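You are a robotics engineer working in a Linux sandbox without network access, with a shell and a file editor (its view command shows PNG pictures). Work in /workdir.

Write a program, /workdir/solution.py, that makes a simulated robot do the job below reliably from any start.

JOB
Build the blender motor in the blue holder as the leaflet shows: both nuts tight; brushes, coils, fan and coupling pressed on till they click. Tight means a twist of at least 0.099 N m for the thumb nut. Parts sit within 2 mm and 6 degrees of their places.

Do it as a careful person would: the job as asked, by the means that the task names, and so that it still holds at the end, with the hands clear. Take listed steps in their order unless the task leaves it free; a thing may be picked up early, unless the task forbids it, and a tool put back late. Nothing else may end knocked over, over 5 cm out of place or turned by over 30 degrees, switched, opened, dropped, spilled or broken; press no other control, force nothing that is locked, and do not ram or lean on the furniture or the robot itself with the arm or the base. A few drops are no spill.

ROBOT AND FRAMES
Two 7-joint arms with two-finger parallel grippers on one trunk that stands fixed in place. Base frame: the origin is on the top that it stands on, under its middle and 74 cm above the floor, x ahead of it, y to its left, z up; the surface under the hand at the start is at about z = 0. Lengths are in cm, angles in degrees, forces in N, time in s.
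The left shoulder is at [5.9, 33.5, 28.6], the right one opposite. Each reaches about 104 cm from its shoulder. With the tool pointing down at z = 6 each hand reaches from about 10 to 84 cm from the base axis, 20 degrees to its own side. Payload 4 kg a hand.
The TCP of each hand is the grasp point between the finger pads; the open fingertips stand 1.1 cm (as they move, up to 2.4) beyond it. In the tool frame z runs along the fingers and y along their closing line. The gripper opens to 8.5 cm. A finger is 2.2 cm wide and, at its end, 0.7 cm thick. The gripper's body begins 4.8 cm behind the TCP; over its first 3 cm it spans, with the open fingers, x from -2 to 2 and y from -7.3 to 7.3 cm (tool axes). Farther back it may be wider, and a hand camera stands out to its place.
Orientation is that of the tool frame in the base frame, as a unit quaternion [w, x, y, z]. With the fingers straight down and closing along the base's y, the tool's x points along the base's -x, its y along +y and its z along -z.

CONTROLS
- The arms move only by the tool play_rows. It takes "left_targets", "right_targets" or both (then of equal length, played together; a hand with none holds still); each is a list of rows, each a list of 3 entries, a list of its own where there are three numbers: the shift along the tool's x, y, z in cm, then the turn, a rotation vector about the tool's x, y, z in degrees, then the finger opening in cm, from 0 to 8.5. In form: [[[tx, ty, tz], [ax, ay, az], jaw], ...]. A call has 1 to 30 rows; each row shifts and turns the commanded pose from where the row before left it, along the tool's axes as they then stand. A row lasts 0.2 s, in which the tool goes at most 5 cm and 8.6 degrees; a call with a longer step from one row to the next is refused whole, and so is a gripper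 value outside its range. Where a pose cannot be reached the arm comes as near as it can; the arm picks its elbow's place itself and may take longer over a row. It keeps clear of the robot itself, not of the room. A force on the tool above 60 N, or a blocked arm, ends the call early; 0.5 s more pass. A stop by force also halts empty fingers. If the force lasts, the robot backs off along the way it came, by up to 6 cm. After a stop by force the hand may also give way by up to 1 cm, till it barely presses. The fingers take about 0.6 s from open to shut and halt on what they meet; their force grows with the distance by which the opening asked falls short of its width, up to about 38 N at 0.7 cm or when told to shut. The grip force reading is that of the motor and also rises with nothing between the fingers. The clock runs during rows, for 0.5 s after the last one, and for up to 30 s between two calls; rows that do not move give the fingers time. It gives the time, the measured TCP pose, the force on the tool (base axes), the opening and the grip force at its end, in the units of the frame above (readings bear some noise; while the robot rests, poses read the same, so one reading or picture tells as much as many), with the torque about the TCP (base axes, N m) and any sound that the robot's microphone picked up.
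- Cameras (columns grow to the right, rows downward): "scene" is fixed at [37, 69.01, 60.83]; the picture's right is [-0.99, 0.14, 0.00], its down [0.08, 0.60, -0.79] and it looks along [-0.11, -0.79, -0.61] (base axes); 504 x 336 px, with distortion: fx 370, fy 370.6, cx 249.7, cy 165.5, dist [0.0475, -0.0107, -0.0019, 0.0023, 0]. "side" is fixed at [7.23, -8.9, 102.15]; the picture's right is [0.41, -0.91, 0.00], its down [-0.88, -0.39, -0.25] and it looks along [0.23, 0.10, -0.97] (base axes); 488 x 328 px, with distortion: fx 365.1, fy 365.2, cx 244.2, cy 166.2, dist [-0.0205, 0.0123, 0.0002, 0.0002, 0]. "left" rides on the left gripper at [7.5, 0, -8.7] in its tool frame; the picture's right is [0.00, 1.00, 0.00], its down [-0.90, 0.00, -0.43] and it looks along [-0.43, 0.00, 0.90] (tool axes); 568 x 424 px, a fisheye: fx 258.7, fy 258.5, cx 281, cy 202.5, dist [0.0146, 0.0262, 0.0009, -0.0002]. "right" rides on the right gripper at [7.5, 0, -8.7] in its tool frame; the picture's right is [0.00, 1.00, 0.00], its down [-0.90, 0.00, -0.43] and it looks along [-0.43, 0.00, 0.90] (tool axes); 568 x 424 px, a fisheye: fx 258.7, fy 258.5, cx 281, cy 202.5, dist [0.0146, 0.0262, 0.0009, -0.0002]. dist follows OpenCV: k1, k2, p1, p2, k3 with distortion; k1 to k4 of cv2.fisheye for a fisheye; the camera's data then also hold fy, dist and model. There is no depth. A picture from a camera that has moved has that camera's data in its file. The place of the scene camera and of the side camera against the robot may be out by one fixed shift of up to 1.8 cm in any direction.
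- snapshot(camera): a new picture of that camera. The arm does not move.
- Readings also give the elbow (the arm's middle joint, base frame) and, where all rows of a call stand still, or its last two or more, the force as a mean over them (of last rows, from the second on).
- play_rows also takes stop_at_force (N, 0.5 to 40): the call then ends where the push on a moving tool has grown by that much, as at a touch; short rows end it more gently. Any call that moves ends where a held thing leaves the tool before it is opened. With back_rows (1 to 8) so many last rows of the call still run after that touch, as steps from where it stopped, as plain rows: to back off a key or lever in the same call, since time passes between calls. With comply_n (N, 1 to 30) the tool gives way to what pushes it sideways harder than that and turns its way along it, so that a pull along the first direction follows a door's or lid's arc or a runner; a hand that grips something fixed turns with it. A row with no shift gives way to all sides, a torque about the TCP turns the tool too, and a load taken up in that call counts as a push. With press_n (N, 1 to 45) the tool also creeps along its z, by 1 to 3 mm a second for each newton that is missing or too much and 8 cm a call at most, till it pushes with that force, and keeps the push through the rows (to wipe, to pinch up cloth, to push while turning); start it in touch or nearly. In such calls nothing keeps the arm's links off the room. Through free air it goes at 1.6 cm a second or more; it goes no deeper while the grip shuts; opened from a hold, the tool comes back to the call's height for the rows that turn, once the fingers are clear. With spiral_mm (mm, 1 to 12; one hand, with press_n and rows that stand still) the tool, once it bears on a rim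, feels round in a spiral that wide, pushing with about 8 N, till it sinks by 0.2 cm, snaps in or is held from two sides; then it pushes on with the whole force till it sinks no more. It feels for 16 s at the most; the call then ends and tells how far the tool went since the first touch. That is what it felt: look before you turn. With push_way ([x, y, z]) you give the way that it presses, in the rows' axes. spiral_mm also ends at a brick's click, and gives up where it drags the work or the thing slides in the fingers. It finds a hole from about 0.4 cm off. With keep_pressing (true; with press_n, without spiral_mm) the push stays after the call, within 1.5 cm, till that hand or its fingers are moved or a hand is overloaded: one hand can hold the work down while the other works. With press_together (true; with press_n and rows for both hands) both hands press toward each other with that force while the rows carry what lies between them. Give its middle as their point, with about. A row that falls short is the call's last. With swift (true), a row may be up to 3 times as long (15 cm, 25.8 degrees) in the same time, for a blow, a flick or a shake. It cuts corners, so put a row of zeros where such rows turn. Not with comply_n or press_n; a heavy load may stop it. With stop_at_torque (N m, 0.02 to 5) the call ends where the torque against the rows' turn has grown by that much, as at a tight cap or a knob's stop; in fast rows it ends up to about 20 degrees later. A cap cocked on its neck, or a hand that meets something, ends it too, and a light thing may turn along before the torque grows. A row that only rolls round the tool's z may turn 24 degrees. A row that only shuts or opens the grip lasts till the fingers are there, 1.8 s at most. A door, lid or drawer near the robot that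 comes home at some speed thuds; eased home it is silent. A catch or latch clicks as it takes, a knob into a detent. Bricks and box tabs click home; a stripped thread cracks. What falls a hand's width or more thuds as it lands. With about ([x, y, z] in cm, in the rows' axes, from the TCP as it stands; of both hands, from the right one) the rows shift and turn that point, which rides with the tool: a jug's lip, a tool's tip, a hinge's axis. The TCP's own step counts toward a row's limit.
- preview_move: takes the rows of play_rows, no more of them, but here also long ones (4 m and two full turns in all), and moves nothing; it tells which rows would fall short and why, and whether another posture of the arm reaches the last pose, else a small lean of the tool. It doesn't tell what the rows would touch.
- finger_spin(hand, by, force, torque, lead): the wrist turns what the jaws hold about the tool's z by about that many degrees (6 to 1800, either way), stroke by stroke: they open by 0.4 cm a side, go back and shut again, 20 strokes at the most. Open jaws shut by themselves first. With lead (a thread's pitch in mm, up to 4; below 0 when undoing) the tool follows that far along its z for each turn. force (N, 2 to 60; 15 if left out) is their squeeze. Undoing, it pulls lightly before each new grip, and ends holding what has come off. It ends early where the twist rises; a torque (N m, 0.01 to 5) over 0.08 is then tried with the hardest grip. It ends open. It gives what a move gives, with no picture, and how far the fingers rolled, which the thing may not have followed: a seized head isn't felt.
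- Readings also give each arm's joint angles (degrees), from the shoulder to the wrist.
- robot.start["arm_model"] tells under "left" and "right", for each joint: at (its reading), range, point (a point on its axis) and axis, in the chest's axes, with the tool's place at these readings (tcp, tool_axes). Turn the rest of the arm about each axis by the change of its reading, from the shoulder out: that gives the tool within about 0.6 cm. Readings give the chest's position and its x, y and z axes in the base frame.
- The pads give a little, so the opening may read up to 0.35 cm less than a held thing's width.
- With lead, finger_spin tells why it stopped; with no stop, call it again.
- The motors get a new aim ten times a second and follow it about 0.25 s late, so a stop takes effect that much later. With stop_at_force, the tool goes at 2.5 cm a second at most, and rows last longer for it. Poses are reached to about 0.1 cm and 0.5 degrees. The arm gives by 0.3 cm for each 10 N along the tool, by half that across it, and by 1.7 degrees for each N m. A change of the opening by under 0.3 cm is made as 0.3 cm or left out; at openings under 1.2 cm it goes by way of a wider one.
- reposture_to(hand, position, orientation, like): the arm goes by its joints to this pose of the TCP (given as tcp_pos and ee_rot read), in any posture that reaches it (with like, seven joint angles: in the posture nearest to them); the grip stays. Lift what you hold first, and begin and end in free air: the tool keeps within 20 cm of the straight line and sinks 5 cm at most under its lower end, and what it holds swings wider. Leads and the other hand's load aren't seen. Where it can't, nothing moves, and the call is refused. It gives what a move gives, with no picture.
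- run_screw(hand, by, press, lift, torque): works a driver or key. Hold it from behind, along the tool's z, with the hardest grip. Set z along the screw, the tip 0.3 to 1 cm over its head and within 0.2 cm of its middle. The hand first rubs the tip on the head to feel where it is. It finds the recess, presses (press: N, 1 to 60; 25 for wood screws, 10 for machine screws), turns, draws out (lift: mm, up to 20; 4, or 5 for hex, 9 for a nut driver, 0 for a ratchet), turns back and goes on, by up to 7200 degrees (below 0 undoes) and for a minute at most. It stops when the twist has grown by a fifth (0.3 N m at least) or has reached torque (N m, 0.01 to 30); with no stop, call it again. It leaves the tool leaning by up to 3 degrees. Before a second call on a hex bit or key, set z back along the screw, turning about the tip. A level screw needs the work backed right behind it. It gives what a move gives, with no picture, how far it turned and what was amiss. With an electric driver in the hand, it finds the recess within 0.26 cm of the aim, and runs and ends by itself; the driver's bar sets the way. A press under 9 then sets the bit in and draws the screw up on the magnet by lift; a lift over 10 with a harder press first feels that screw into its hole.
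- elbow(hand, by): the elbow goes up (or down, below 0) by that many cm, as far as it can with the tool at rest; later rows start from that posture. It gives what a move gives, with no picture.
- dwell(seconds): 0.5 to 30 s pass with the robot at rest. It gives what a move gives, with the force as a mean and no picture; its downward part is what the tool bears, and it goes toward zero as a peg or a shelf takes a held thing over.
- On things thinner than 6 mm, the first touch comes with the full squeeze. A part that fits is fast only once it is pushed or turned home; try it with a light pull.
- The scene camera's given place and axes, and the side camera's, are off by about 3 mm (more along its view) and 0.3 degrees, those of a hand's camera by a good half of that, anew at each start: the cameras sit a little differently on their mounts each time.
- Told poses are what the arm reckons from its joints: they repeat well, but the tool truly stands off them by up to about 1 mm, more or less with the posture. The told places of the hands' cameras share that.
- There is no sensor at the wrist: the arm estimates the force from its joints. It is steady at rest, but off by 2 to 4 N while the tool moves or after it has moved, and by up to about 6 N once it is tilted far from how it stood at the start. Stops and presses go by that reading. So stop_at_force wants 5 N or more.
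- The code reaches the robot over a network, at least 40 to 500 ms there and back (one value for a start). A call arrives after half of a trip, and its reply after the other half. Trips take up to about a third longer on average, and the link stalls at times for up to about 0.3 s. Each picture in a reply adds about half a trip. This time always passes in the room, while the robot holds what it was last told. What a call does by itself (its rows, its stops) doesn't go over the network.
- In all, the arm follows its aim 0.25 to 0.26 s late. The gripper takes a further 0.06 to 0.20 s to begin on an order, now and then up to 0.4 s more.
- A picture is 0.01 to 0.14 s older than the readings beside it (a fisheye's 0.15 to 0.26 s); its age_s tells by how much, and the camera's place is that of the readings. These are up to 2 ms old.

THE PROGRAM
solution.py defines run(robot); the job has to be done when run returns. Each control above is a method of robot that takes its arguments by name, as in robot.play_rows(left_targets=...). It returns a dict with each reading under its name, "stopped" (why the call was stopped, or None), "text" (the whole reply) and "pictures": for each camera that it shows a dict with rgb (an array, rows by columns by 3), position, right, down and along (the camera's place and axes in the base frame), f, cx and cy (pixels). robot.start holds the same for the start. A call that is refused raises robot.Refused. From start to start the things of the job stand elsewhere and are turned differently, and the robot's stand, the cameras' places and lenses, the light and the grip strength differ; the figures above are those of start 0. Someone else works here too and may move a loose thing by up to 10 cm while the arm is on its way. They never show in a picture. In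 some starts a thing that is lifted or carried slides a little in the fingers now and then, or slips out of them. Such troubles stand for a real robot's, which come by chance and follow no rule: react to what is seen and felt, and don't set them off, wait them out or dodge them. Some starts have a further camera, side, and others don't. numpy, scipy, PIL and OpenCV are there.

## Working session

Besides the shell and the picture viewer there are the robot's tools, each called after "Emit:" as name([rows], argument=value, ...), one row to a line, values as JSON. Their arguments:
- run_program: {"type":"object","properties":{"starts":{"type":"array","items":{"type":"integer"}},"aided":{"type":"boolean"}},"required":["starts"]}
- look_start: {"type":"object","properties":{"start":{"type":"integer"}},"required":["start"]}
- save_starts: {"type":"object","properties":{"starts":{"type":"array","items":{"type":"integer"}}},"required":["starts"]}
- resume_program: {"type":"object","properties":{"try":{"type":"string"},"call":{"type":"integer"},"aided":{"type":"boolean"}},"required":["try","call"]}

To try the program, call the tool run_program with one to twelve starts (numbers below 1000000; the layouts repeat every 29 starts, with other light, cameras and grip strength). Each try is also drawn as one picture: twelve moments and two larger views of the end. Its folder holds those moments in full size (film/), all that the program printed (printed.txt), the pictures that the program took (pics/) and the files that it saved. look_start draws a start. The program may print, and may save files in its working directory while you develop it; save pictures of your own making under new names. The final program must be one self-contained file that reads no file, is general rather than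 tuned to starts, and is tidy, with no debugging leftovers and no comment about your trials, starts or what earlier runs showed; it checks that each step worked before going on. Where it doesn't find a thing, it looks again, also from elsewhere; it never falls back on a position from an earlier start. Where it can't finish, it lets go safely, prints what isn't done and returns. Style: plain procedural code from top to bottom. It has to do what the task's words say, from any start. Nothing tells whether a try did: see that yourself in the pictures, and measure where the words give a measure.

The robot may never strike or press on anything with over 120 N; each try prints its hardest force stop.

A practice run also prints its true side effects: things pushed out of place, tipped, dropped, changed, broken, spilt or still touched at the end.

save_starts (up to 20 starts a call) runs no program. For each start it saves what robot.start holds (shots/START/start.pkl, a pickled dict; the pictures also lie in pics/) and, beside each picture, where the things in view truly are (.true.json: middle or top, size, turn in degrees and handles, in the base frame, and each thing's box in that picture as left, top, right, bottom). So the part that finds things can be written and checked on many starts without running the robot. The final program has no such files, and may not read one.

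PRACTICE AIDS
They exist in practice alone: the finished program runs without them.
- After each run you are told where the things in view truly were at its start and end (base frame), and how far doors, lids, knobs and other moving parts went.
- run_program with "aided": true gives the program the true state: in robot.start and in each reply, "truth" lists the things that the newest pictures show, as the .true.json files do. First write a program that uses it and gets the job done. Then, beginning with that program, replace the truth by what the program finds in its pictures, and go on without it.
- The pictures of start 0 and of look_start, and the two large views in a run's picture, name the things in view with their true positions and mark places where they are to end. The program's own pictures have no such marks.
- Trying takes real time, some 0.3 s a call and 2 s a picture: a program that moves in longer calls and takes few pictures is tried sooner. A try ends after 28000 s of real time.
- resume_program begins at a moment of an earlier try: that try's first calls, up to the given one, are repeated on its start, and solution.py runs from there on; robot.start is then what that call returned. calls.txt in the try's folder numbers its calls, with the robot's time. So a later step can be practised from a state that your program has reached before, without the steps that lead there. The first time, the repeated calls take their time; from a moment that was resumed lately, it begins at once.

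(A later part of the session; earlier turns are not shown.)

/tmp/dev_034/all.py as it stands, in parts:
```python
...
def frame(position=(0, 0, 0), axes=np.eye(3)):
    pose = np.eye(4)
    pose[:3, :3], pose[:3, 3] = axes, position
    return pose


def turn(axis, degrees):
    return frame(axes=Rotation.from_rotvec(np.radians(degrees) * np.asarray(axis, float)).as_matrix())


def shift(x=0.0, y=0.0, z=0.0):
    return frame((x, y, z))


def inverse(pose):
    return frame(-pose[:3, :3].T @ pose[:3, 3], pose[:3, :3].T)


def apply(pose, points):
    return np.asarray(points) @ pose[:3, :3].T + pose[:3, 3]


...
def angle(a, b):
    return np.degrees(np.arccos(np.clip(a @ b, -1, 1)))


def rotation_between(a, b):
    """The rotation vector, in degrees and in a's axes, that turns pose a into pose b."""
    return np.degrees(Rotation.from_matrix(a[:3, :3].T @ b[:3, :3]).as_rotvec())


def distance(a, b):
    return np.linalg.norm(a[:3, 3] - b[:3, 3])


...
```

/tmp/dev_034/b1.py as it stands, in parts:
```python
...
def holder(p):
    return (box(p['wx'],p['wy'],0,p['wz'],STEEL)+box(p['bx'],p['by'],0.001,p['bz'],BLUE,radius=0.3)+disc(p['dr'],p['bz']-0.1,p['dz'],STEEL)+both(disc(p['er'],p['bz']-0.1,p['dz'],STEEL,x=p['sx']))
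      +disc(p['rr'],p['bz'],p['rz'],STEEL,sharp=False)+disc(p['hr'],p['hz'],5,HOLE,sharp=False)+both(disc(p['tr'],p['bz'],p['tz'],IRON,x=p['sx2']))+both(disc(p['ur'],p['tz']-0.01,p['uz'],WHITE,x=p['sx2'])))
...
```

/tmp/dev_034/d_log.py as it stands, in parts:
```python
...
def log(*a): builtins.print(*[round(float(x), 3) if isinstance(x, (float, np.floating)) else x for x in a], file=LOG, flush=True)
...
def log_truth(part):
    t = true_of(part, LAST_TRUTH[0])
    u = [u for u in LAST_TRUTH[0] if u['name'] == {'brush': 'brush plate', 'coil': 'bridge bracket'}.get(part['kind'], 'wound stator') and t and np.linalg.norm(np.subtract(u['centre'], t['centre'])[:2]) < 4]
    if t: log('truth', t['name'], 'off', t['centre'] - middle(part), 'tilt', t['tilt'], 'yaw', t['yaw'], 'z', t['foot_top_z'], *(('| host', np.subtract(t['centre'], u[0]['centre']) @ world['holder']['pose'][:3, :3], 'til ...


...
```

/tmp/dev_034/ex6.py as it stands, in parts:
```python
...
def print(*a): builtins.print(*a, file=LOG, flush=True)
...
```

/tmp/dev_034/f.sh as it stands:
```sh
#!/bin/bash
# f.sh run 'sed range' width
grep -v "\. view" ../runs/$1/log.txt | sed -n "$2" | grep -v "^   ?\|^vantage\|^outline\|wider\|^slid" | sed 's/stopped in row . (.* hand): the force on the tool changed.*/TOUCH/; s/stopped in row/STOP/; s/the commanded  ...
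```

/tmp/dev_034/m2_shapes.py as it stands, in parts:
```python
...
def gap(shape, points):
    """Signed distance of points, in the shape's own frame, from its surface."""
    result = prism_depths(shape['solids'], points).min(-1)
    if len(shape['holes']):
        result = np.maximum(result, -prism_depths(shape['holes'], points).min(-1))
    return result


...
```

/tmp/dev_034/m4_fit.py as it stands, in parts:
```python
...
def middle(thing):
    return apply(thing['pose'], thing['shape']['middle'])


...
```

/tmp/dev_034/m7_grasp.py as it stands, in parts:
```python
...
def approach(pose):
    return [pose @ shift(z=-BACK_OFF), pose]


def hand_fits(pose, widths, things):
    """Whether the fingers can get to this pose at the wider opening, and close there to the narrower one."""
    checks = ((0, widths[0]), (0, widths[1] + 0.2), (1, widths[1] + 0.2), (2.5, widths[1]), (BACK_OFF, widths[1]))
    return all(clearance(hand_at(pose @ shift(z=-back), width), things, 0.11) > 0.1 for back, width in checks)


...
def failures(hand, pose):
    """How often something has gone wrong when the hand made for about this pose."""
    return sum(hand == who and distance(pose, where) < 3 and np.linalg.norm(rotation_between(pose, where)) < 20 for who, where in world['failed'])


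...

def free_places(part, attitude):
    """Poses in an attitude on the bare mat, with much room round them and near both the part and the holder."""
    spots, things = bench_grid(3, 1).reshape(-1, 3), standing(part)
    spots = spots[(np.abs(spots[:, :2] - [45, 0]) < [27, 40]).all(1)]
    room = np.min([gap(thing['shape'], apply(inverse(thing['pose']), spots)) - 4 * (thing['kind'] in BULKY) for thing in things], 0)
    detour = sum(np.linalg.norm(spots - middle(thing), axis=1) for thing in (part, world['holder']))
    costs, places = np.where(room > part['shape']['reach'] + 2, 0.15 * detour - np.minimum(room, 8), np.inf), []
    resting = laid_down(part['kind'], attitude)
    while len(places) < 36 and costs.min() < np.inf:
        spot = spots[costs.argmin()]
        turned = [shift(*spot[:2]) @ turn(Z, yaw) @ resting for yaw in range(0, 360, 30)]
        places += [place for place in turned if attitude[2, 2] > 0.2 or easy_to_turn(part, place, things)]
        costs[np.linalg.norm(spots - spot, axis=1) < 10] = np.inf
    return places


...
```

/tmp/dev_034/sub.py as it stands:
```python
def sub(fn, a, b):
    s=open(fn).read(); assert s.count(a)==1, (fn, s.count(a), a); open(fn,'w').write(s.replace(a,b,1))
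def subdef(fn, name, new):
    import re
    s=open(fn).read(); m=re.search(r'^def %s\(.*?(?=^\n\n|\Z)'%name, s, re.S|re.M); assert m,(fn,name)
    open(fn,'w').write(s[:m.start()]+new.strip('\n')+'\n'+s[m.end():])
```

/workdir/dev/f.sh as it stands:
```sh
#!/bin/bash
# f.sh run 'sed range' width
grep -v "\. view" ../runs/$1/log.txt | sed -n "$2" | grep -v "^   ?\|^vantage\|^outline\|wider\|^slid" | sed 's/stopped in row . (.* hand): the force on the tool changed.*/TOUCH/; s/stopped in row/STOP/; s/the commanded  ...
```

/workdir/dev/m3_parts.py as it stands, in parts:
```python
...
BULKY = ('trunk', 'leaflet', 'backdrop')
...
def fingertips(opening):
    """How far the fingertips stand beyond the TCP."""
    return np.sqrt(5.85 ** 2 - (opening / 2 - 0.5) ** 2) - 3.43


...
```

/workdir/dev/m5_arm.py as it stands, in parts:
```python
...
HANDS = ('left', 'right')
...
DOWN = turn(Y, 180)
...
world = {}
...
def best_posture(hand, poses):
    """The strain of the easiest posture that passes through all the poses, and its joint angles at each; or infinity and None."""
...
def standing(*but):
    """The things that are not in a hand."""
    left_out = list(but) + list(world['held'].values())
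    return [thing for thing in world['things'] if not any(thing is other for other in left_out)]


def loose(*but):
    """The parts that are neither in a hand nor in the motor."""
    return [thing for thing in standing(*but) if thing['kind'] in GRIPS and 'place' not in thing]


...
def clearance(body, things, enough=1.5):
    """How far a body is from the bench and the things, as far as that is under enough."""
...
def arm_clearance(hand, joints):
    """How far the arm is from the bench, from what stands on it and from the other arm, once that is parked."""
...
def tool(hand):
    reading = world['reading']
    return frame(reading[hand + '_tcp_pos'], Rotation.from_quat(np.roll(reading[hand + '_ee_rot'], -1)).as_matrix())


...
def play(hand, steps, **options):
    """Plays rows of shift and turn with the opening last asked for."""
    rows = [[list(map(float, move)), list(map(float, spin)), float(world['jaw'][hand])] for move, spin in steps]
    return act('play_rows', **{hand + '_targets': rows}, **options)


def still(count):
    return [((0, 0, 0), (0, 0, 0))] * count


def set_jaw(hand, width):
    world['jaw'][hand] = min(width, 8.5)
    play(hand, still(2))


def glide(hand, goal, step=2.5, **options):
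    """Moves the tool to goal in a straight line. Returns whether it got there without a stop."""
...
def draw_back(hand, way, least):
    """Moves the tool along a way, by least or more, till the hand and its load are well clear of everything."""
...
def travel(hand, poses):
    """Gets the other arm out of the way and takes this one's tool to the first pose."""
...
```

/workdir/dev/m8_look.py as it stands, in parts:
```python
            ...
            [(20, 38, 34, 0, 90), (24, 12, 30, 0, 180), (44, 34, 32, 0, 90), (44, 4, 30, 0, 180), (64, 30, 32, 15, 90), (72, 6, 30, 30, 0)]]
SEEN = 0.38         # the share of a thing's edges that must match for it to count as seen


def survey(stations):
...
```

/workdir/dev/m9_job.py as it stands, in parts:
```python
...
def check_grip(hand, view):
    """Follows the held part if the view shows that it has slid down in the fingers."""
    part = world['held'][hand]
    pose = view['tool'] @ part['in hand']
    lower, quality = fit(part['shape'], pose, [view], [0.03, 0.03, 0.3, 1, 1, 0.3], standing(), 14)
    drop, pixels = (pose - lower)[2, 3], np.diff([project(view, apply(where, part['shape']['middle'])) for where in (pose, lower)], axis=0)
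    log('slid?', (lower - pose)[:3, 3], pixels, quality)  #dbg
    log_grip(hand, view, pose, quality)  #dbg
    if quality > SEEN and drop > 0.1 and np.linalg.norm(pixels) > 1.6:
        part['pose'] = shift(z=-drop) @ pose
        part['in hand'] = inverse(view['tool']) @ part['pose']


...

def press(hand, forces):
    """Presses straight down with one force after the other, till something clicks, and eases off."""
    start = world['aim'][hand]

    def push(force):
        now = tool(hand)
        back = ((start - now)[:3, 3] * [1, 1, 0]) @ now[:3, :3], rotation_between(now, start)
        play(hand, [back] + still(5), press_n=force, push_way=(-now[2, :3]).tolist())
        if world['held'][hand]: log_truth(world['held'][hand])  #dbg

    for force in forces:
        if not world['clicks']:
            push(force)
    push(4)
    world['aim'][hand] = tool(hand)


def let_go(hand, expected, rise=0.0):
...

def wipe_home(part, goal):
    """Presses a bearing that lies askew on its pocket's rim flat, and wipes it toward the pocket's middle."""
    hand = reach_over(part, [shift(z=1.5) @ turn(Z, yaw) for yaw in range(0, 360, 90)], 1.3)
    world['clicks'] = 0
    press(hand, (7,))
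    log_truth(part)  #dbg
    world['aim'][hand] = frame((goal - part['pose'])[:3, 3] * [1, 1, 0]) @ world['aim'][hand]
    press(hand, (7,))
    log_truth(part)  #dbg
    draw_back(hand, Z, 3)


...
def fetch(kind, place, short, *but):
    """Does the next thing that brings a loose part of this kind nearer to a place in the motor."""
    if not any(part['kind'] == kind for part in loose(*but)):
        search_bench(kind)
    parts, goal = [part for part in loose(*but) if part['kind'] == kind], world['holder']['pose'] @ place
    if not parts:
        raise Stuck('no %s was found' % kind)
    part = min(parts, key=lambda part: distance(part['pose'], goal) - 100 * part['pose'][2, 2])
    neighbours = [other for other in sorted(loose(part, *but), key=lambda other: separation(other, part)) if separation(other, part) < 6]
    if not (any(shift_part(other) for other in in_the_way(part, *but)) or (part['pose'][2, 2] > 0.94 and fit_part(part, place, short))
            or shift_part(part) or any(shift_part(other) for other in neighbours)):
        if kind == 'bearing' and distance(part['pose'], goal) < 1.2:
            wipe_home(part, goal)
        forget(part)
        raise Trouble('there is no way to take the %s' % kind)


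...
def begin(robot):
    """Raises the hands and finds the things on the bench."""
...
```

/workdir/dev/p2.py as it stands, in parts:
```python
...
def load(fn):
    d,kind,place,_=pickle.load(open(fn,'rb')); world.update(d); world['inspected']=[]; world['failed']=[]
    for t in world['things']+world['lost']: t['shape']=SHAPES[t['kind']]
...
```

View /tmp/v.png

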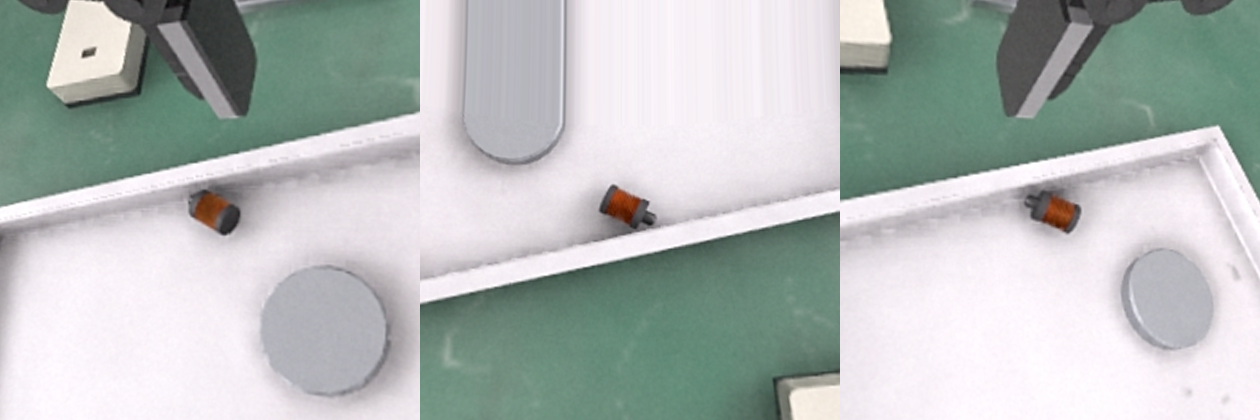

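```bash
cd /workdir/dev; awk '/step bridge 0/{f=1} f' ../runs/035_start230/log.txt | grep "inspect\|TROUBLE\|^plan\|forget\|=== \|^truth" | uniq | cut -c1-170 | head -30; echo; awk '/step coil 0/{f=1} f' ../runs/035_start228/log.txt | grep "inspect\|TROUBLE\|^plan\|forget\|=== \|^truth\|^fit coil\|heard" | sed 's/.*heard/heard/' | uniq | cut -c1-170 | head -60
```

```text
=== step bridge 0 call 703
plan bridge ('right', array([ 2.52,  0.  , 12.  ,  0.  ,  0.98,  0.9 ]), 'to', array([50.,  5.,  7.]), array([ 0., -0.,  1.]))
forget bridge [75.78 -7.46 17.91]
TROUBLE the bridge slipped out
=== step bridge 1 call 724
inspect [75.78 -7.46  1.4 ] None
inspect [ 78.9 -17.    1.2] ('bridge', array([ 78.83, -16.5 ,   1.31]), array([0.  , 0.54, 0.84]), array([0.35, 0.63, 0.8 ]))
plan bridge None
plan bridge ('left', array([ 9.75,  1.  , 78.  , -0.2 ,  0.98,  0.4 ]), 'to', array([57., 17.,  1.]), array([0. , 0.5, 0.8]))
forget bridge [ 78.81 -16.6    1.26]
TROUBLE the fingers did not get hold of the bridge
=== step bridge 2 call 785
inspect [ 78.81 -16.6    1.26] None
inspect [ 81.9 -16.1   1.2] ('bridge', array([ 81.84, -15.8 ,   1.31]), array([-0.  ,  0.54,  0.84]), array([0.45, 0.57, 0.8 ]))
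plan bridge None
forget bridge [ 81.84 -15.8    1.31]
TROUBLE there is no way to take the bridge
=== step bridge 3 call 820
inspect [ 81.84 -15.8    1.31] ('bridge', array([ 81.83, -15.82,   1.31]), array([-0.  ,  0.52,  0.85]), array([9.  , 0.64, 0.84]))
plan bridge None
forget bridge [ 81.83 -15.82   1.31]
TROUBLE there is no way to take the bridge
=== step bridge 4 call 829
inspect [ 81.83 -15.82   1.31] ('bridge', array([ 81.84, -15.83,   1.29]), array([-0.  ,  0.52,  0.85]), array([9.  , 0.66, 0.86]))
plan bridge None
forget bridge [ 81.84 -15.83   1.29]
TROUBLE there is no way to take the bridge
=== step bridge 5 call 838
inspect [ 81.84 -15.83   1.29] ('bridge', array([ 81.85, -15.83,   1.3 ]), array([-0.  ,  0.52,  0.85]), array([9. , 0.7, 0.9]))
plan bridge None

=== step coil 0 call 910
plan coil None
plan coil ('left', array([ 4.05,  0.  , 90.  , -0.75,  0.61,  0.4 ]), 'to', array([50., 29.,  1.]), array([1., 0., 0.]))
fit coil [154, 155] [30.8   1.07  1.01] moved [ 0.01  0.11 -0.  ] [-0.57  0.   -0.  ] q 0.664
fit coil [154, 155, 156] [30.8   1.07  1.01] moved [-0.  0. -0.] [-0.19  0.   -0.  ] q 0.573
truth choke coil off [-0.07  0.01 -0.01] tilt 90 yaw 30.0 z [0.1, 1.8]
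fit coil [159, 160] [50.44 28.98  0.61] moved [-0.04  0.07  0.  ] [ 0.59 -0.    0.  ] q 0.587
truth choke coil off [-0.07 -0.07 -0.01] tilt 90 yaw 30.0 z [-0.3, 1.4]
=== step coil 1 call 942
plan coil ('left', array([11.98,  0.  , 60.  , -0.2 ,  0.53,  0.9 ]), 'to', array([60., 16., -0.]), array([0., 0., 1.]))
fit coil [161, 162] [50.44 28.97  0.61] moved [ 0.01 -0.01  0.  ] [-0.63  0.   -0.  ] q 0.627
fit coil [161, 162, 163] [50.42 28.98  0.61] moved [-0.02  0.01  0.  ] [0.31 0.   0.  ] q 0.599
truth choke coil off [-0.01 -0.06 -0.05] tilt 0 yaw -45.0 z [0.0, 2.1]
fit coil [166, 167] [60.02 15.96 -0.03] moved [ 0.02 -0.04  0.  ] [-0.   0.   0.1] q 0.672
truth choke coil off [-0.02 -0.06 -0.02] tilt 0 yaw -45.0 z [0.0, 2.1]
=== step coil 2 call 971
plan coil ('left', array([1.27, 0.  , 0.  , 0.45, 0.82, 0.9 ]), 'to', array([50.,  3.,  9.]), array([-0.,  0.,  1.]))
fit coil [168, 169] [60.01 15.97 -0.03] moved [-0.01  0.01 -0.  ] [-0.   -0.   -0.17] q 0.659
fit coil [168, 169, 170] [60.01 15.96 -0.03] moved [-0.   -0.01  0.  ] [-0.   -0.    0.02] q 0.617
truth choke coil off [-0.01  0.    0.03] tilt 0 yaw -120.0 z [8.6, 10.7] | host [0.01 2.2  1.5 ] tilt 0 [7.1, 9.4]
truth choke coil off [ 0.   -0.03 -0.04] tilt 0 yaw -120.0 z [8.6, 10.7] | host [0.01 2.2  1.3 ] tilt 2 [7.0, 9.5]
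heard: snap
truth choke coil off [-0.08 -0.    0.01] tilt 1 yaw -120.0 z [8.5, 10.6] | host [0.01 2.1  1.2 ] tilt 1 [7.0, 9.5]
truth choke coil off [-0.11 -0.01 -0.  ] tilt 0 yaw -120.0 z [8.5, 10.6] | host [0.11 2.1  1.3 ] tilt 0 [7.1, 9.4]
truth choke coil off [-0.12  0.   -0.06] tilt 0 yaw -120.0 z [8.5, 10.6] | host [0.11 2.1  1.3 ] tilt 0 [7.1, 9.4]
=== step coil 3 call 1002
=== step coil 0 call 1002
plan coil ('right', array([12.36,  0.  , 60.  , -0.2 ,  0.53,  0.9 ]), 'to', array([27., 22., -0.]), array([0., 0., 1.]))
fit coil [173, 174] [25.15 23.72  0.61] moved [ 0.03 -0.07 -0.  ] [-0.7  0.  -0. ] q 0.747
fit coil [173, 174, 175] [25.15 23.72  0.61] moved [ 0. -0. -0.] [ 0.13  0.   -0.  ] q 0.734
truth choke coil off [-0.06 -0.    0.03] tilt 0 yaw -33.0 z [0.0, 2.1]
fit coil [178, 179] [26.95 22.02 -0.03] moved [-0.05  0.02  0.  ] [-0.    0.   -0.05] q 0.657
truth choke coil off [ 0.05 -0.02 -0.02] tilt 0 yaw -33.0 z [0.0, 2.1]
=== step coil 1 call 1039
plan coil ('right', array([1.42, 0.  , 0.  , 0.45, 0.82, 0.9 ]), 'to', array([50.,  7.,  8.]), array([ 0., -0.,  1.]))
fit coil [180, 181] [26.92 21.98 -0.03] moved [-0.03 -0.05  0.  ] [-0.    0.   -0.51] q 0.719
fit coil [180, 181, 182] [26.92 21.98 -0.03] moved [-0.  0.  0.] [-0.    0.   -0.21] q 0.704
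truth choke coil off [0.02 0.04 0.01] tilt 1 yaw -18.0 z [9.0, 11.1] | host [ 0.1 -2.4  1.8] tilt 0 [7.1, 9.4]
truth choke coil off [0.06 0.04 1.33] tilt 1 yaw -18.0 z [9.8, 11.9] | host [ 0.1 -2.3  2.7] tilt 0 [7.1, 9.4]
truth choke coil off [0.06 0.02 1.3 ] tilt 0 yaw -18.0 z [9.0, 11.1] | host [ 0.  -2.4  1.8] tilt 1 [7.1, 9.4]
truth choke coil off [-0.04  0.07  1.3 ] tilt 0 yaw -18.0 z [9.0, 11.1] | host [ 0.1 -2.4  1.8] tilt 0 [7.1, 9.4]
truth choke coil off [0.06 0.07 1.58] tilt 0 yaw -18.0 z [9.0, 11.1] | host [ 0.  -2.4  1.8] tilt 0 [7.1, 9.4]
truth choke coil off [0.07 0.08 1.96] tilt 2 yaw -17.0 z [8.9, 11.0] | host [ 0.  -2.4  1.8] tilt 1 [7.0, 9.4]
truth choke coil off [0.06 0.04 1.88] tilt 1 yaw -17.0 z [8.9, 11.0] | host [ 0.  -2.4  1.7] tilt 2 [7.0, 9.5]
truth choke coil off [0.06 0.03 1.91] tilt 2 yaw -17.0 z [8.8, 11.0] | host [ 0.  -2.4  1.7] tilt 2 [7.0, 9.5]
truth choke coil off [0.07 0.04 1.94] tilt 2 yaw -17.0 z [8.8, 10.9] | host [ 0.  -2.4  1.7] tilt 3 [6.9, 9.5]
truth choke coil off [0.11 0.08 1.94] tilt 1 yaw -17.0 z [9.1, 11.2] | host [ 0.1 -2.   1.9] tilt 2 [7.0, 9.6]
heard: thud
fit coil [187, 188] [50.13  7.26  8.21] moved [ 0.17  0.07 -0.29] [ 0.   -0.    0.06] q 0.405
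truth choke coil off [-0.13 -4.46  0.33] tilt 0 yaw -120.0 z [8.5, 10.6] | host [-0.   2.2  1.4] tilt 0 [7.1, 9.4]
=== step coil 2 call 1087
fit coil [189, 190] [50.22  7.17  8.16] moved [ 0.09 -0.09 -0.05] [0. 0. 0.] q 0.314
forget coil [50.13  7.26  9.27]
TROUBLE the coil is not where it was
=== step coil 3 call 1100
inspect [50.11  7.1   9.55] ('coil', array([50.32,  7.18,  9.27]), array([ 0., -0.,  1.]), array([9.  , 0.41, 0.61]))
fit coil [194, 195] [50.28  7.2   8.21] moved [-0.03  0.03 -0.  ] [-0.  0.  0.] q 0.307
forget coil [50.32  7.18  9.27]
TROUBLE the coil is not where it was
=== step coil 4 call 1127
```

```bash
cd /workdir/dev; ./f.sh 035_start228 '/step coil 1 call 1039/,/step coil 2 call 1087/p' 170 | grep -v "^fit\|^plan" | sed -n '14,70p'; ./f.sh 035_start230 '/step bridge 1 call 724/,/step bridge 2 call/p' 170 | tail -22
```

```text
1055 play r 3 [27.04 22.4 4.55] F [0. -0. 0.] w 1.15 36.1 
1056 play r 3 [27. 22.41 9.01] F [0. 0. 1.] w 1.15 36.1 
1057 repo r 0 [50.14 7.54 17.01] F [-2. 1. 1.] w 1.15 36.0 [39 46 -8 62 6 72 44] 
1058 play r 3 [50.1 7.55 13.38] F [-0. 0. 1.] w 1.15 36.0 
1059 play r 3 [54.14 7.61 13.43] F [-0. 1. 2.] w 1.15 35.9 
1061 play r 3 [50.12 7.59 13.38] F [-1. -0. 0.] w 1.15 36.0 
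grip coil 184 moved [0. 0. 0.] q 0.477 | wide [0.18 0.02 0.03] [0.03 9.87 0.] q 0.466 | true [-0. -0.02 -0.09] 1
1063 play r 2 {'saf': 6} [49.96 7.64 12.5] F [1. -0. 2.] w 1.15 35.7 
1064 play r 3 {'saf': 5} [49.98 7.75 11.96] F [-1. 1. 1.] w 1.15 35.7 TOUCH
truth choke coil off [0.02 0.04 0.01] tilt 1 yaw -18.0 z [9.0, 11.1] | host [0.1 -2.4 1.8] tilt 0 [7.1, 9.4]
left [0.03 0.06 0.38] mouth 1.0 0 0
1065 play r 2 [49.95 7.71 12.53] F [-1. -0. 0.] w 1.15 35.8 
1066 play r 2 [49.92 7.68 13.43] F [-1. -0. 1.] w 1.15 35.4 
1067 play r 3 [53.92 7.65 13.41] F [-0. 1. 0.] w 1.15 36.1 
1069 play r 3 [49.95 7.64 13.4] F [-1. -0. -0.] w 1.15 34.9 
grip coil 186 moved [0. 0. 0.] q 0.551 | wide [0.22 0. -0.1] [0. 7.28 -0.] q 0.446 | true [0.04 0.04 -0.07] 0
1071 play r 2 {'saf': 6} [49.96 7.66 13.83] F [-0. 1. -0.] w 1.15 36.0 
1072 play r 3 {'saf': 5} [49.93 7.64 12.83] F [0. 1. 1.] w 1.15 35.7 
truth choke coil off [0.06 0.04 1.33] tilt 1 yaw -18.0 z [9.8, 11.9] | host [0.1 -2.3 2.7] tilt 0 [7.1, 9.4]
left [-0.01 -0.03 -0.04] mouth 1.0 0 0
1073 play r 6 {'press_n': 12, } [50.06 7.85 11.96] F [-2. -0. 12.] w 1.15 35.8 
truth choke coil off [0.06 0.02 1.3] tilt 0 yaw -18.0 z [9.0, 11.1] | host [0. -2.4 1.8] tilt 1 [7.1, 9.4]
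1074 play r 6 {'press_n': 18, } [50.02 7.8 11.96] F [-3. 0. 19.] w 1.15 36.0 
truth choke coil off [-0.04 0.07 1.3] tilt 0 yaw -18.0 z [9.0, 11.1] | host [0.1 -2.4 1.8] tilt 0 [7.1, 9.4]
1075 play r 6 {'press_n': 24, } [50.05 7.8 11.68] F [-4. 1. 22.] w 1.15 35.8 
truth choke coil off [0.06 0.07 1.58] tilt 0 yaw -18.0 z [9.0, 11.1] | host [0. -2.4 1.8] tilt 0 [7.1, 9.4]
1076 play r 6 {'press_n': 30, } [50.02 7.78 11.31] F [-4. 2. 31.] w 1.15 35.4 
truth choke coil off [0.07 0.08 1.96] tilt 2 yaw -17.0 z [8.9, 11.0] | host [0. -2.4 1.8] tilt 1 [7.0, 9.4]
1077 play r 6 {'press_n': 35, } [50.03 7.84 11.28] F [-3. 2. 36.] w 1.15 35.4 
truth choke coil off [0.06 0.04 1.88] tilt 1 yaw -17.0 z [8.9, 11.0] | host [0. -2.4 1.7] tilt 2 [7.0, 9.5]
1078 play r 6 {'press_n': 40, } [50.02 7.84 11.26] F [-2. 3. 41.] w 1.15 35.7 
truth choke coil off [0.06 0.03 1.91] tilt 2 yaw -17.0 z [8.8, 11.0] | host [0. -2.4 1.7] tilt 2 [7.0, 9.5]
1079 play r 6 {'press_n': 45, } [50.03 7.82 11.23] F [-2. 5. 45.] w 1.15 36.0 
truth choke coil off [0.07 0.04 1.94] tilt 2 yaw -17.0 z [8.8, 10.9] | host [0. -2.4 1.7] tilt 3 [6.9, 9.5]
1080 play r 6 {'press_n': 4, } [49.74 7.16 11.51] F [2. 6. 6.] w 1.15 35.6 
truth choke coil off [0.11 0.08 1.94] tilt 1 yaw -17.0 z [9.1, 11.2] | host [0.1 -2. 1.9] tilt 2 [7.0, 9.6]
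pressed [-0.29 -0.58 -1.3] 0
truth choke coil off [0.11 0.08 1.94] tilt 1 yaw -17.0 z [9.1, 11.2] | host [0.1 -2. 1.9] tilt 2 [7.0, 9.6]
1081 play r 2 [49.74 7.18 11.52] F [0. 2. 1.] w 2.0 0.1 heard: thud
1082 play r 4 [49.65 6.81 14.96] F [-1. -0. -0.] w 2.0 0.0 
draw_back short [0.15 0.4 0.55]
1083 play r 2 [49.81 7.21 15.44] F [-1. 0. 0.] w 2.0 0.0 
1084 play r 3 [53.8 7.11 15.41] F [-0. 0. 2.] w 2.0 0.1 
1086 play r 3 [49.87 7.16 15.53] F [-1. 0. -0.] w 2.0 0.1 
truth choke coil off [-0.13 -4.46 0.33] tilt 0 yaw -120.0 z [8.5, 10.6] | host [-0. 2.2 1.4] tilt 0 [7.1, 9.4]
=== step coil 2 call 1087
766 play l 2 [17.88 77.24 49.52] F [-0. 0. -0.] w 6.25 0.0 
767 repo r 0 [66.79 -29.23 29.49] F [1. 0. 2.] w 8.53 0.0 [13 34 8 64 6 71 -27] 
768 repo r 0 [51.75 -33.04 49.57] F [2. -1. 1.] w 8.53 0.0 [5 15 8 55 -3 100 2] 
769 repo r 0 [42.18 -60.91 49.5] F [-1. 1. 1.] w 8.53 0.1 [-34 15 6 55 -2 100 2] 
770 repo r 0 [17.81 -77.23 49.46] F [1. 2. 1.] w 8.53 0.1 [-73 15 4 56 -1 100 1] 
771 repo l 0 [42.3 60.87 49.54] F [-3. -0. 1.] w 6.25 0.0 [-37 15 1 55 0 100 0] 
772 repo l 0 [51.76 32.94 49.46] F [-2. 1. -0.] w 6.25 0.1 [-1 15 -2 55 1 100 0] 
773 repo l 0 [71.54 9.51 30.49] F [-1. 0. 1.] w 6.25 0.0 [8 45 -5 46 -20 75 40] 
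774 repo l 0 [77.51 -11.28 6.41] F [-1. -1. 1.] w 6.25 0.1 [17 75 -6 36 -42 50 80] 
775 play l 2 [77.68 -12.36 5.38] F [-3. -1. 1.] w 6.25 0.1 
776 play l 3 [73.97 -13.33 5.35] F [-3. -1. -1.] w 6.25 0.0 
778 play l 3 [77.82 -12.31 5.28] F [-3. -1. -1.] w 6.25 0.0 
fit bridge [147, 148] [78.83 -16.02 0.26] moved [-0.02 -0.15 -0.09] [-2.06 -0.07 0.06] q 0.696
780 play l 2 [78.02 -13.33 3.95] F [-1. -0. -2.] w 6.25 0.1 
781 play l 3 {'saf': 7} [78.57 -15.53 2.13] F [-5. -1. 2.] w 6.2 0.1 
fit bridge [147, 148, 149] [78.83 -16.02 0.27] moved [0. 0. 0.01] [-0.17 0.02 0.03] q 0.68
783 play l 2 [78.93 -15.2 2.5] F [-0. 1. 5.] w 1.15 32.5 
784 play l 2 [78.9 -15.28 2.46] F [-3. -2. -0.] w 6.25 0.1 
785 play l 6 [77.4 -11.28 6.14] F [-0. -2. 1.] w 6.25 0.1 
forget bridge [78.81 -16.6 1.26]
TROUBLE the fingers did not get hold of the bridge
=== step bridge 2 call 785
```

```bash
cd /workdir/runs; python3 - <<'EOF'
import glob,re
import numpy as np
num=lambda s:[float(x) for x in re.findall(r'-?\d+\.?\d*(?:e-?\d+)?',s)]
n=0
for f in sorted(glob.glob('03[0-5]*/log.txt')):
    L=open(f).read().split('\n')
    for i,l in enumerate(L):
        if l.startswith('slid?'):
            v=num(l); g=L[i+1]; n+=1
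            m=re.search(r'true \[([^\]]*)\]',g); tr=num(m[1]) if m else None
            applied=v[5]>0.38 and -v[2]>0.1 and np.hypot(v[3],v[4])>1.6
            if applied or (tr and abs(tr[2])>0.2): print(f[:12],g.split()[1],'seen drop %.2f px %.1f q %.2f'%(-v[2],np.hypot(v[3],v[4]),v[5]),'APPLIED' if applied else '','true',tr)
print(n)
EOF
grep -h "press_n': 4," 035*/log.txt | sed 's/.*\] F/F/' | cut -c1-22 | awk '{gsub(/[\[\]F]/,""); s=sqrt($1*$1+$2*$2); printf "%d ", s} END{print ""}'; grep "fit holder" 035_start228/log.txt | cut -c1-110 | tail -22
```

```text
030_start1/l coil seen drop 0.26 px 2.4 q 0.40 APPLIED true [0.06, -0.09, 0.04]
030_start13/ coil seen drop 0.30 px 2.7 q 0.45 APPLIED true [-0.01, -0.06, 0.02]
030_start13/ coil seen drop 0.29 px 2.6 q 0.49 APPLIED true [0.02, -0.05, -0.08]
030_start2/l stator seen drop 0.18 px 3.5 q 0.87 APPLIED true [0.07, -0.07, 0.11]
030_start2/l brush seen drop 0.25 px 3.0 q 0.77 APPLIED true [0.1, 0.07, 0.18]
030_start2/l brush seen drop 0.14 px 2.6 q 0.60 APPLIED true [0.15, 0.03, 0.04]
031_start116 bridge seen drop -0.43 px 5.2 q 0.71  true [0.0, -0.05, -0.36]
031_start119 plate seen drop -0.19 px 2.2 q 0.63  true [0.14, 0.02, -0.23]
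031_start121 brush seen drop 0.19 px 3.5 q 0.68 APPLIED true [0.08, -0.0, 0.19]
031_start121 brush seen drop 0.39 px 4.5 q 0.59 APPLIED true [-0.03, 0.04, 0.4]
031_start127 brush seen drop 0.19 px 1.7 q 0.65 APPLIED true [-0.07, -0.02, -0.08]
031_start127 coil seen drop 0.36 px 3.2 q 0.43 APPLIED true [-0.01, -0.0, 0.0]
031_start127 coil seen drop 0.25 px 2.3 q 0.43 APPLIED true [-0.02, 0.02, 0.02]
031_start128 stator seen drop 0.82 px 9.5 q 0.86 APPLIED true [-0.07, 0.02, 0.79]
031_start142 plate seen drop -0.52 px 5.4 q 0.63  true [0.02, -0.05, -0.56]
031_start142 plate seen drop -0.53 px 5.5 q 0.65  true [0.05, -0.03, -0.5]
032_start119 plate seen drop -0.55 px 6.9 q 0.46  true [0.12, -0.05, -0.63]
032_start119 brush seen drop 0.25 px 2.7 q 0.76 APPLIED true [0.03, -0.03, 0.24]
032_start119 bridge seen drop -0.75 px 9.0 q 0.73  true [0.08, 0.01, -0.74]
032_start128 coil seen drop 0.21 px 2.3 q 0.53 APPLIED true [0.16, 0.03, 0.12]
032_start128 stator seen drop 0.44 px 5.1 q 0.86 APPLIED true [0.01, 0.12, 0.45]
032_start142 coil seen drop 0.19 px 2.1 q 0.41 APPLIED true [0.04, -0.05, -0.05]
032_start142 coil seen drop 0.19 px 2.2 q 0.48 APPLIED true [-0.03, -0.0, -0.07]
032_start142 coil seen drop 0.03 px 0.7 q 0.49  true [-0.04, 0.03, -0.22]
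032_start151 long seen drop 0.05 px 0.6 q 0.65  true [-0.16, 0.03, 0.27]
032_start151 stator seen drop 0.26 px 1.1 q 0.78  true [-0.14, -0.04, 0.27]
032_start153 brush seen drop 0.89 px 9.5 q 0.39 APPLIED true [0.08, -0.01, -0.11]
033_start128 stator seen drop 0.66 px 8.1 q 0.86 APPLIED true [0.07, 0.06, 0.7]
033_start128 brush seen drop -0.07 px 0.7 q 0.57  true [-0.03, 0.02, 0.3]
033_start128 brush seen drop 0.13 px 1.9 q 0.57 APPLIED true [0.01, -0.06, 0.15]
033_start128 coil seen drop 0.36 px 3.2 q 0.49 APPLIED true [-0.23, -0.07, 0.11]
033_start183 brush seen drop 0.96 px 10.0 q 0.38 APPLIED true [0.04, 0.04, -0.07]
033_start183 coil seen drop 0.23 px 2.0 q 0.39 APPLIED true [0.08, -0.04, -0.06]
033_start184 brush seen drop 0.35 px 2.1 q 0.54 APPLIED true [-0.2, -0.03, 0.11]
033_start188 coil seen drop 0.37 px 3.3 q 0.52 APPLIED true [-0.07, -0.07, -0.09]
033_start190 coil seen drop 0.30 px 2.7 q 0.50 APPLIED true [0.06, -0.07, -0.02]
033_start191 brush seen drop 0.19 px 2.2 q 0.69 APPLIED true [-0.04, 0.09, 0.22]
033_start191 brush seen drop 0.14 px 1.7 q 0.68 APPLIED true [-0.09, 0.08, 0.21]
033_start191 coil seen drop 0.25 px 2.3 q 0.51 APPLIED true [-0.05, 0.06, -0.11]
033_start191 coil seen drop 0.31 px 2.9 q 0.37  true [-0.13, 0.1, -0.21]
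033_start194 coil seen drop 0.41 px 2.8 q 0.46 APPLIED true [0.07, -0.03, -0.09]
034_start196 rotor seen drop 0.34 px 3.1 q 0.62 APPLIED true [-0.04, 0.1, 0.21]
034_start196 nut seen drop 0.07 px 0.5 q 0.46  true [0.22, -0.0, 0.28]
034_start196 nut seen drop 0.73 px 5.1 q 0.45 APPLIED true [0.18, -0.0, 0.13]
034_start197 nut seen drop 0.58 px 4.9 q 0.37  true [-0.35, -0.03, -2.24]
034_start197 nut seen drop 0.39 px 3.5 q 0.28  true [-0.33, -0.09, -2.24]
034_start197 nut seen drop -0.26 px 2.3 q 0.37  true [-0.42, -0.05, -2.24]
034_start202 rotor seen drop 0.37 px 3.4 q 0.60 APPLIED true [-0.0, 0.02, 0.28]
034_start205 bridge seen drop -0.37 px 4.5 q 0.73  true [0.04, -0.05, -0.36]
034_start206 plate seen drop 0.16 px 2.0 q 0.41 APPLIED true [0.02, 0.01, -0.02]
034_start206 plate seen drop -0.31 px 3.7 q 0.56  true [-0.0, 0.1, -0.31]
035_start224 plate seen drop -0.54 px 6.5 q 0.74  true [0.01, 0.01, -0.49]
035_start224 plate seen drop -0.54 px 6.5 q 0.74  true [0.05, -0.0, -0.57]
035_start228 coil seen drop 1.29 px 13.7 q 0.55 APPLIED true [0.04, 0.04, -0.07]
035_start253 stator seen drop 0.34 px 5.8 q 0.64 APPLIED true [0.1, 0.0, 0.47]
035_start253 coil seen drop 0.19 px 1.7 q 0.42 APPLIED true [0.03, -0.07, -0.05]
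035_start253 coil seen drop 0.36 px 4.0 q 0.41 APPLIED true [-0.04, 0.09, 0.18]
035_start257 coil seen drop 0.34 px 3.0 q 0.47 APPLIED true [-0.05, -0.02, -0.08]
1381
2 4 4 3 2 3 2 2 2 2 3 0 1 3 1 1 3 1 2 1 0 3 4 3 1 1 2 1 1 1 2 2 4 6 2 2 2 1 1 0 1 3 2 1 2 4 0 3 0 1 2 3 1 1 2 2 3 1 1 2 3 1 2 1 1 2 2 1 3 3 2 5 0 2 3 3 
fit holder [41, 42] [50.12  5.02  0.  ] moved [ 0.14  0.03 -0.  ] [ 0.   -0.    0.32] q 0.653
fit holder [48, 49] [50.1   5.04  0.  ] moved [-0.02  0.01  0.  ] [ 0.   0.  -0.2] q 0.669
fit holder [55, 56] [49.98  5.    0.  ] moved [-0.12 -0.03  0.  ] [-0.   -0.    0.05] q 0.67
fit holder [62, 63] [50.11  4.98  0.  ] moved [ 0.13 -0.02  0.  ] [ 0.   -0.   -0.12] q 0.542
fit holder [69, 70] [49.98  5.01  0.  ] moved [-0.13  0.03  0.  ] [ 0.   -0.    0.09] q 0.66
fit holder [76, 77] [50.09  5.02  0.  ] moved [0.11 0.01 0.  ] [ 0.  -0.  -0.1] q 0.514
fit holder [90, 91] [50.1   4.93  0.  ] moved [ 0.01 -0.09  0.  ] [0.   0.   0.35] q 0.735
fit holder [92, 93] [50.09  4.97  0.  ] moved [-0.01  0.04  0.  ] [ 0.    0.   -0.24] q 0.661
fit holder [106, 107] [50.09  4.98  0.  ] moved [-0.    0.01  0.  ] [ 0.   -0.    0.19] q 0.616
fit holder [115, 116] [50.01  4.97  0.  ] moved [-0.08 -0.01 -0.  ] [-0.    0.   -0.47] q 0.567
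fit holder [122, 123] [50.14  5.    0.  ] moved [0.13 0.03 0.  ] [ 0.   -0.    0.09] q 0.66
fit holder [124, 125] [50.14  5.01  0.  ] moved [-0.    0.01  0.  ] [ 0.   -0.    0.01] q 0.669
fit holder [135, 136] [50.11  5.04  0.  ] moved [-0.03  0.04  0.  ] [ 0.   -0.    0.03] q 0.664
fit holder [146, 147] [50.06  4.99  0.  ] moved [-0.05 -0.05  0.  ] [-0.    0.    0.19] q 0.555
fit holder [171, 172] [50.12  4.95  0.  ] moved [ 0.06 -0.04  0.  ] [0.   0.   0.06] q 0.743
fit holder [183, 184] [49.94  5.04  0.  ] moved [-0.17  0.1   0.  ] [ 0.   -0.   -0.14] q 0.746
fit holder [185, 186] [49.96  5.04  0.  ] moved [ 0.01 -0.01  0.  ] [ 0.   -0.   -0.03] q 0.776
fit holder [191, 192, 193] [49.94  5.03  0.  ] moved [-0.02 -0.01 -0.  ] [-0.    0.   -0.06] q 0.771
fit holder [196, 197, 198] [49.95  5.01  0.  ] moved [ 0.01 -0.02  0.  ] [0. 0. 0.] q 0.742
fit holder [201, 202, 203] [49.95  5.03  0.  ] moved [0.01 0.02 0.  ] [-0.  0.  0.] q 0.761
fit holder [206, 207, 208] [49.93  5.01  0.  ] moved [-0.02 -0.02  0.  ] [-0.    0.   -0.06] q 0.76
fit holder [211, 212, 213] [49.96  5.03  0.  ] moved [0.03 0.02 0.  ] [0.   0.   0.03] q 0.779
```

```bash
cd /workdir/dev; cat > /tmp/ed.py <<'EOF'
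from sub import *
sub('m9_job.py', "if quality > SEEN and drop > 0.1 and", "if quality > SURE and drop > 0.1 and")
sub('m8_look.py', "for it to count as seen\n", "for it to count as seen\nSURE = 0.56         # the same, where nothing else speaks for it\n")
subdef('m9_job.py', 'press', '''
def press(hand, forces):
    """Presses straight down with one force after the other, till something clicks, and eases off.

    The arm gives way to the side under the load. That is made up for as the force grows, and undone in the end.
    """
    start, made_up = world['aim'][hand], np.zeros((2, 3))
    for force in forces:
        if not world['clicks']:
            now = tool(hand)
            back = np.array([((start - now)[:3, 3] * [1, 1, 0]) @ now[:3, :3], rotation_between(now, start)])
            play(hand, [back] + still(5), press_n=force, push_way=(-now[2, :3]).tolist())
            made_up += back
            if world['held'][hand]: log_truth(world['held'][hand])  #dbg
    play(hand, [-made_up / 2] * 2 + still(4), press_n=4, push_way=(-start[2, :3]).tolist())
    world['aim'][hand] = tool(hand)
''')
subdef('m9_job.py', 'wipe_home', '''
def drag(part, goal):
    """Drags a part that the fingers cannot go round with their closed tips: into its pocket if it lies on the rim, else to more room."""
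    plan = plan_drag(part, [(goal - part['pose'])[:3, 3] * [1, 1, 0]] if distance(part['pose'], goal) < 1.2 else ways_out(part))
    if plan:
        hand, pose, way = plan
        set_jaw(hand, 0)
        travel(hand, approach(pose))
        glide(hand, pose, stop_at_force=7)
        count, down = int(np.linalg.norm(way) / 0.3) + 1, (-pose[2, :3]).tolist()
        play(hand, still(5), press_n=6, push_way=down)
        log_truth(part)  #dbg
        play(hand, [(way @ pose[:3, :3] / count, (0, 0, 0))] * count + still(2), press_n=6, push_way=down)
        world['aim'][hand], part['pose'] = tool(hand), frame(way) @ part['pose']
        log_truth(part)  #dbg
        draw_back(hand, Z, 3)
        log_truth(part)  #dbg
''')
sub('m9_job.py', """        if kind == 'bearing' and distance(part['pose'], goal) < 1.2:
            wipe_home(part, goal)
""", """        drag(part, goal)
""")
s=open('m7_grasp.py').read()
sub('m7_grasp.py', """    room = np.min([gap(thing['shape'], apply(inverse(thing['pose']), spots)) - 4 * (thing['kind'] in BULKY) for thing in things], 0)
""", """    room = room_round(spots, things)
""")
sub('m7_grasp.py', '''def free_places(part, attitude):''', '''def room_round(spots, things):
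    """How far spots are from the things; the bulky ones want a wider berth."""
    return np.min([gap(thing['shape'], apply(inverse(thing['pose']), spots)) - 4 * (thing['kind'] in BULKY) for thing in things], 0)


def free_places(part, attitude):''')
s=open('m7_grasp.py').read().rstrip('\n')+'''


def ways_out(part):
    """The free, level ways along which a part can be dragged, first those that lead to most room and toward the holder."""
    things, ways = standing(part), []
    for yaw in range(0, 360, 30):
        steps = np.arange(0.5, 2.5 * part['shape']['reach'], 0.5)[:, None] * turn(Z, yaw)[:3, 0]
        room = [clearance({**part, 'pose': frame(step + 0.25 * Z) @ part['pose']}, things, 0.1) for step in [0 * Z, *steps]]
        ways += [step for index, step in enumerate(steps) if index > 1 and min(room[:index + 2]) > room[0] - 0.1]
    ends = np.reshape(ways, (-1, 3)) + middle(part) + 0.8 * Z
    costs = 0.2 * np.linalg.norm(ends - middle(world['holder']), axis=1) - np.minimum(room_round(ends, things), 3)
    return [ways[index] for index in np.argsort(costs)]


def plan_drag(part, ways):
    """A hand, the pose at which its closed fingertips stand just over a part, and the first of the ways that it can go from there; or None."""
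    skin, things = apply(part['pose'], part['shape']['skin']), standing(part)
    top = np.append(middle(part)[:2], skin[np.linalg.norm((skin - middle(part))[:, :2], axis=1) < 1.4, 2].max())
    poses = [frame(top + 0.3 * Z) @ turn(Z, yaw) @ turn(Y, lean) @ DOWN @ shift(z=-fingertips(0) - lean / 100)
             for yaw, lean in product(range(0, 360, 30), (0, 20, -20, 40, -40))]
    for way in ways[:8]:
        options = [(hand, pose, *best_posture(hand, approach(pose) + [frame(way) @ pose])) for hand, pose in product(HANDS, poses)]
        for hand, pose, strain, joints in sorted(options, key=lambda option: option[2] + 0.1 * angle(option[1][:3, 2], -Z) + 4 * failures(*option[:2])):
            if (strain < np.inf and min(arm_clearance(hand, angles) for angles in joints) > 1
                    and all(hand_fits(frame(share * way - 0.3 * Z) @ pose, (0, 0), things) for share in (0, 0.5, 1))):
                log('plan drag', part['kind'], hand, way, pose[:3, 2], pose[:3, 0])  #dbg
                return hand, pose, way
    return None


'''
open('m7_grasp.py','w').write(s)
EOF
PYTHONPATH=.:$PYTHONPATH python3 /tmp/ed.py
cat > x_drag.py <<'EOF'

def run(robot):
    begin(robot)
    far = shift(z=100)
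    for kind in ('coil', 'brush', 'bridge', 'bearing', 'plate'):
        for part in [p for p in loose() if p['kind'] == kind][:1 if kind == 'bearing' else 2]:
            log('=== drag', kind, middle(part), part['pose'][:3, 2])
            try:
                drag(part, far)
            except Trouble as t: log('TROUBLE', t)
            log_truth(part)
    import resource; log('rss', resource.getrusage(resource.RUSAGE_SELF).ru_maxrss / 1000)
EOF
cat > t6.py <<'EOF'
exec(open('p2.py').read().split("if __name__")[0])
import time
def log(*a):
    if a[0].startswith('plan drag'): print(*a)
for fn,kind in (('035_start226/world1052','coil'),('035_start230/world829','bridge'),('035_start230/world724','bridge'),('034_start201/world'+sys.argv[1],'bearing')):
    load('../runs/'+fn+'.pkl'); world['things']+=world['lost']
    for p in [p for p in loose() if p['kind']==kind]:
        t0=time.time(); w=ways_out(p); print(fn,middle(p),len(w),np.round(w[:3],1).tolist()); plan_drag(p,w); print(time.time()-t0)
EOF
ls ../runs/034_start201/world* | tr '\n' ' '; python3 t6.py $(ls ../runs/034_start201/world* | sed 's/.*world//; s/.pkl//' | sort -n | tail -1)
```

```text
../runs/034_start201/world112.pkl ../runs/034_start201/world199.pkl ../runs/034_start201/world221.pkl ../runs/034_start201/world236.pkl ../runs/034_start201/world251.pkl ../runs/034_start201/world266.pkl ../runs/034_start201/world90.pkl 035_start226/world1052 [45.198 -6.566  0.607] 36 [[-2.2, 1.2, 0.0], [-2.5, 0.0, 0.0], [-1.7, 1.0, 0.0]]
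plan drag coil right [-2.165  1.25   0.   ] [-0. -0. -1.] [ 0.866  0.5   -0.   ]
0.2933502197265625
035_start226/world1052 [27.109 16.773  1.007] 18 [[-2.0, 0.0, 0.0], [-2.5, 0.0, 0.0], [-1.5, 0.0, 0.0]]
plan drag coil right [-2.  0.  0.] [-0.  0. -1.] [ 1. -0. -0.]
0.17443156242370605
035_start230/world829 [ 81.834 -15.817   1.309] 124 [[-7.5, 0.0, 0.0], [-7.0, 0.0, 0.0], [-6.5, 0.0, 0.0]]
plan drag bridge right [-7.5  0.   0. ] [ 0.296  0.171 -0.94 ] [0.814 0.47  0.342]
0.3484344482421875
035_start230/world724 [75.782 -7.456 17.911] 156 [[-6.5, 3.7, 0.0], [-6.1, 3.5, 0.0], [-7.5, 0.0, 0.0]]
plan drag bridge right [-6.495  3.75   0.   ] [ 0.296  0.171 -0.94 ] [0.814 0.47  0.342]
0.3199942111968994
034_start201/world266 [30.157 -0.764  0.775] 36 [[2.2, 1.2, 0.0], [2.5, 0.0, 0.0], [1.7, 1.0, 0.0]]
plan drag bearing left [2.165 1.25  0.   ] [-0.  0. -1.] [ 0.5   -0.866 -0.   ]
0.21458745002746582
034_start201/world266 [50.005  5.218  1.788] 0 []
0.12891769409179688
```

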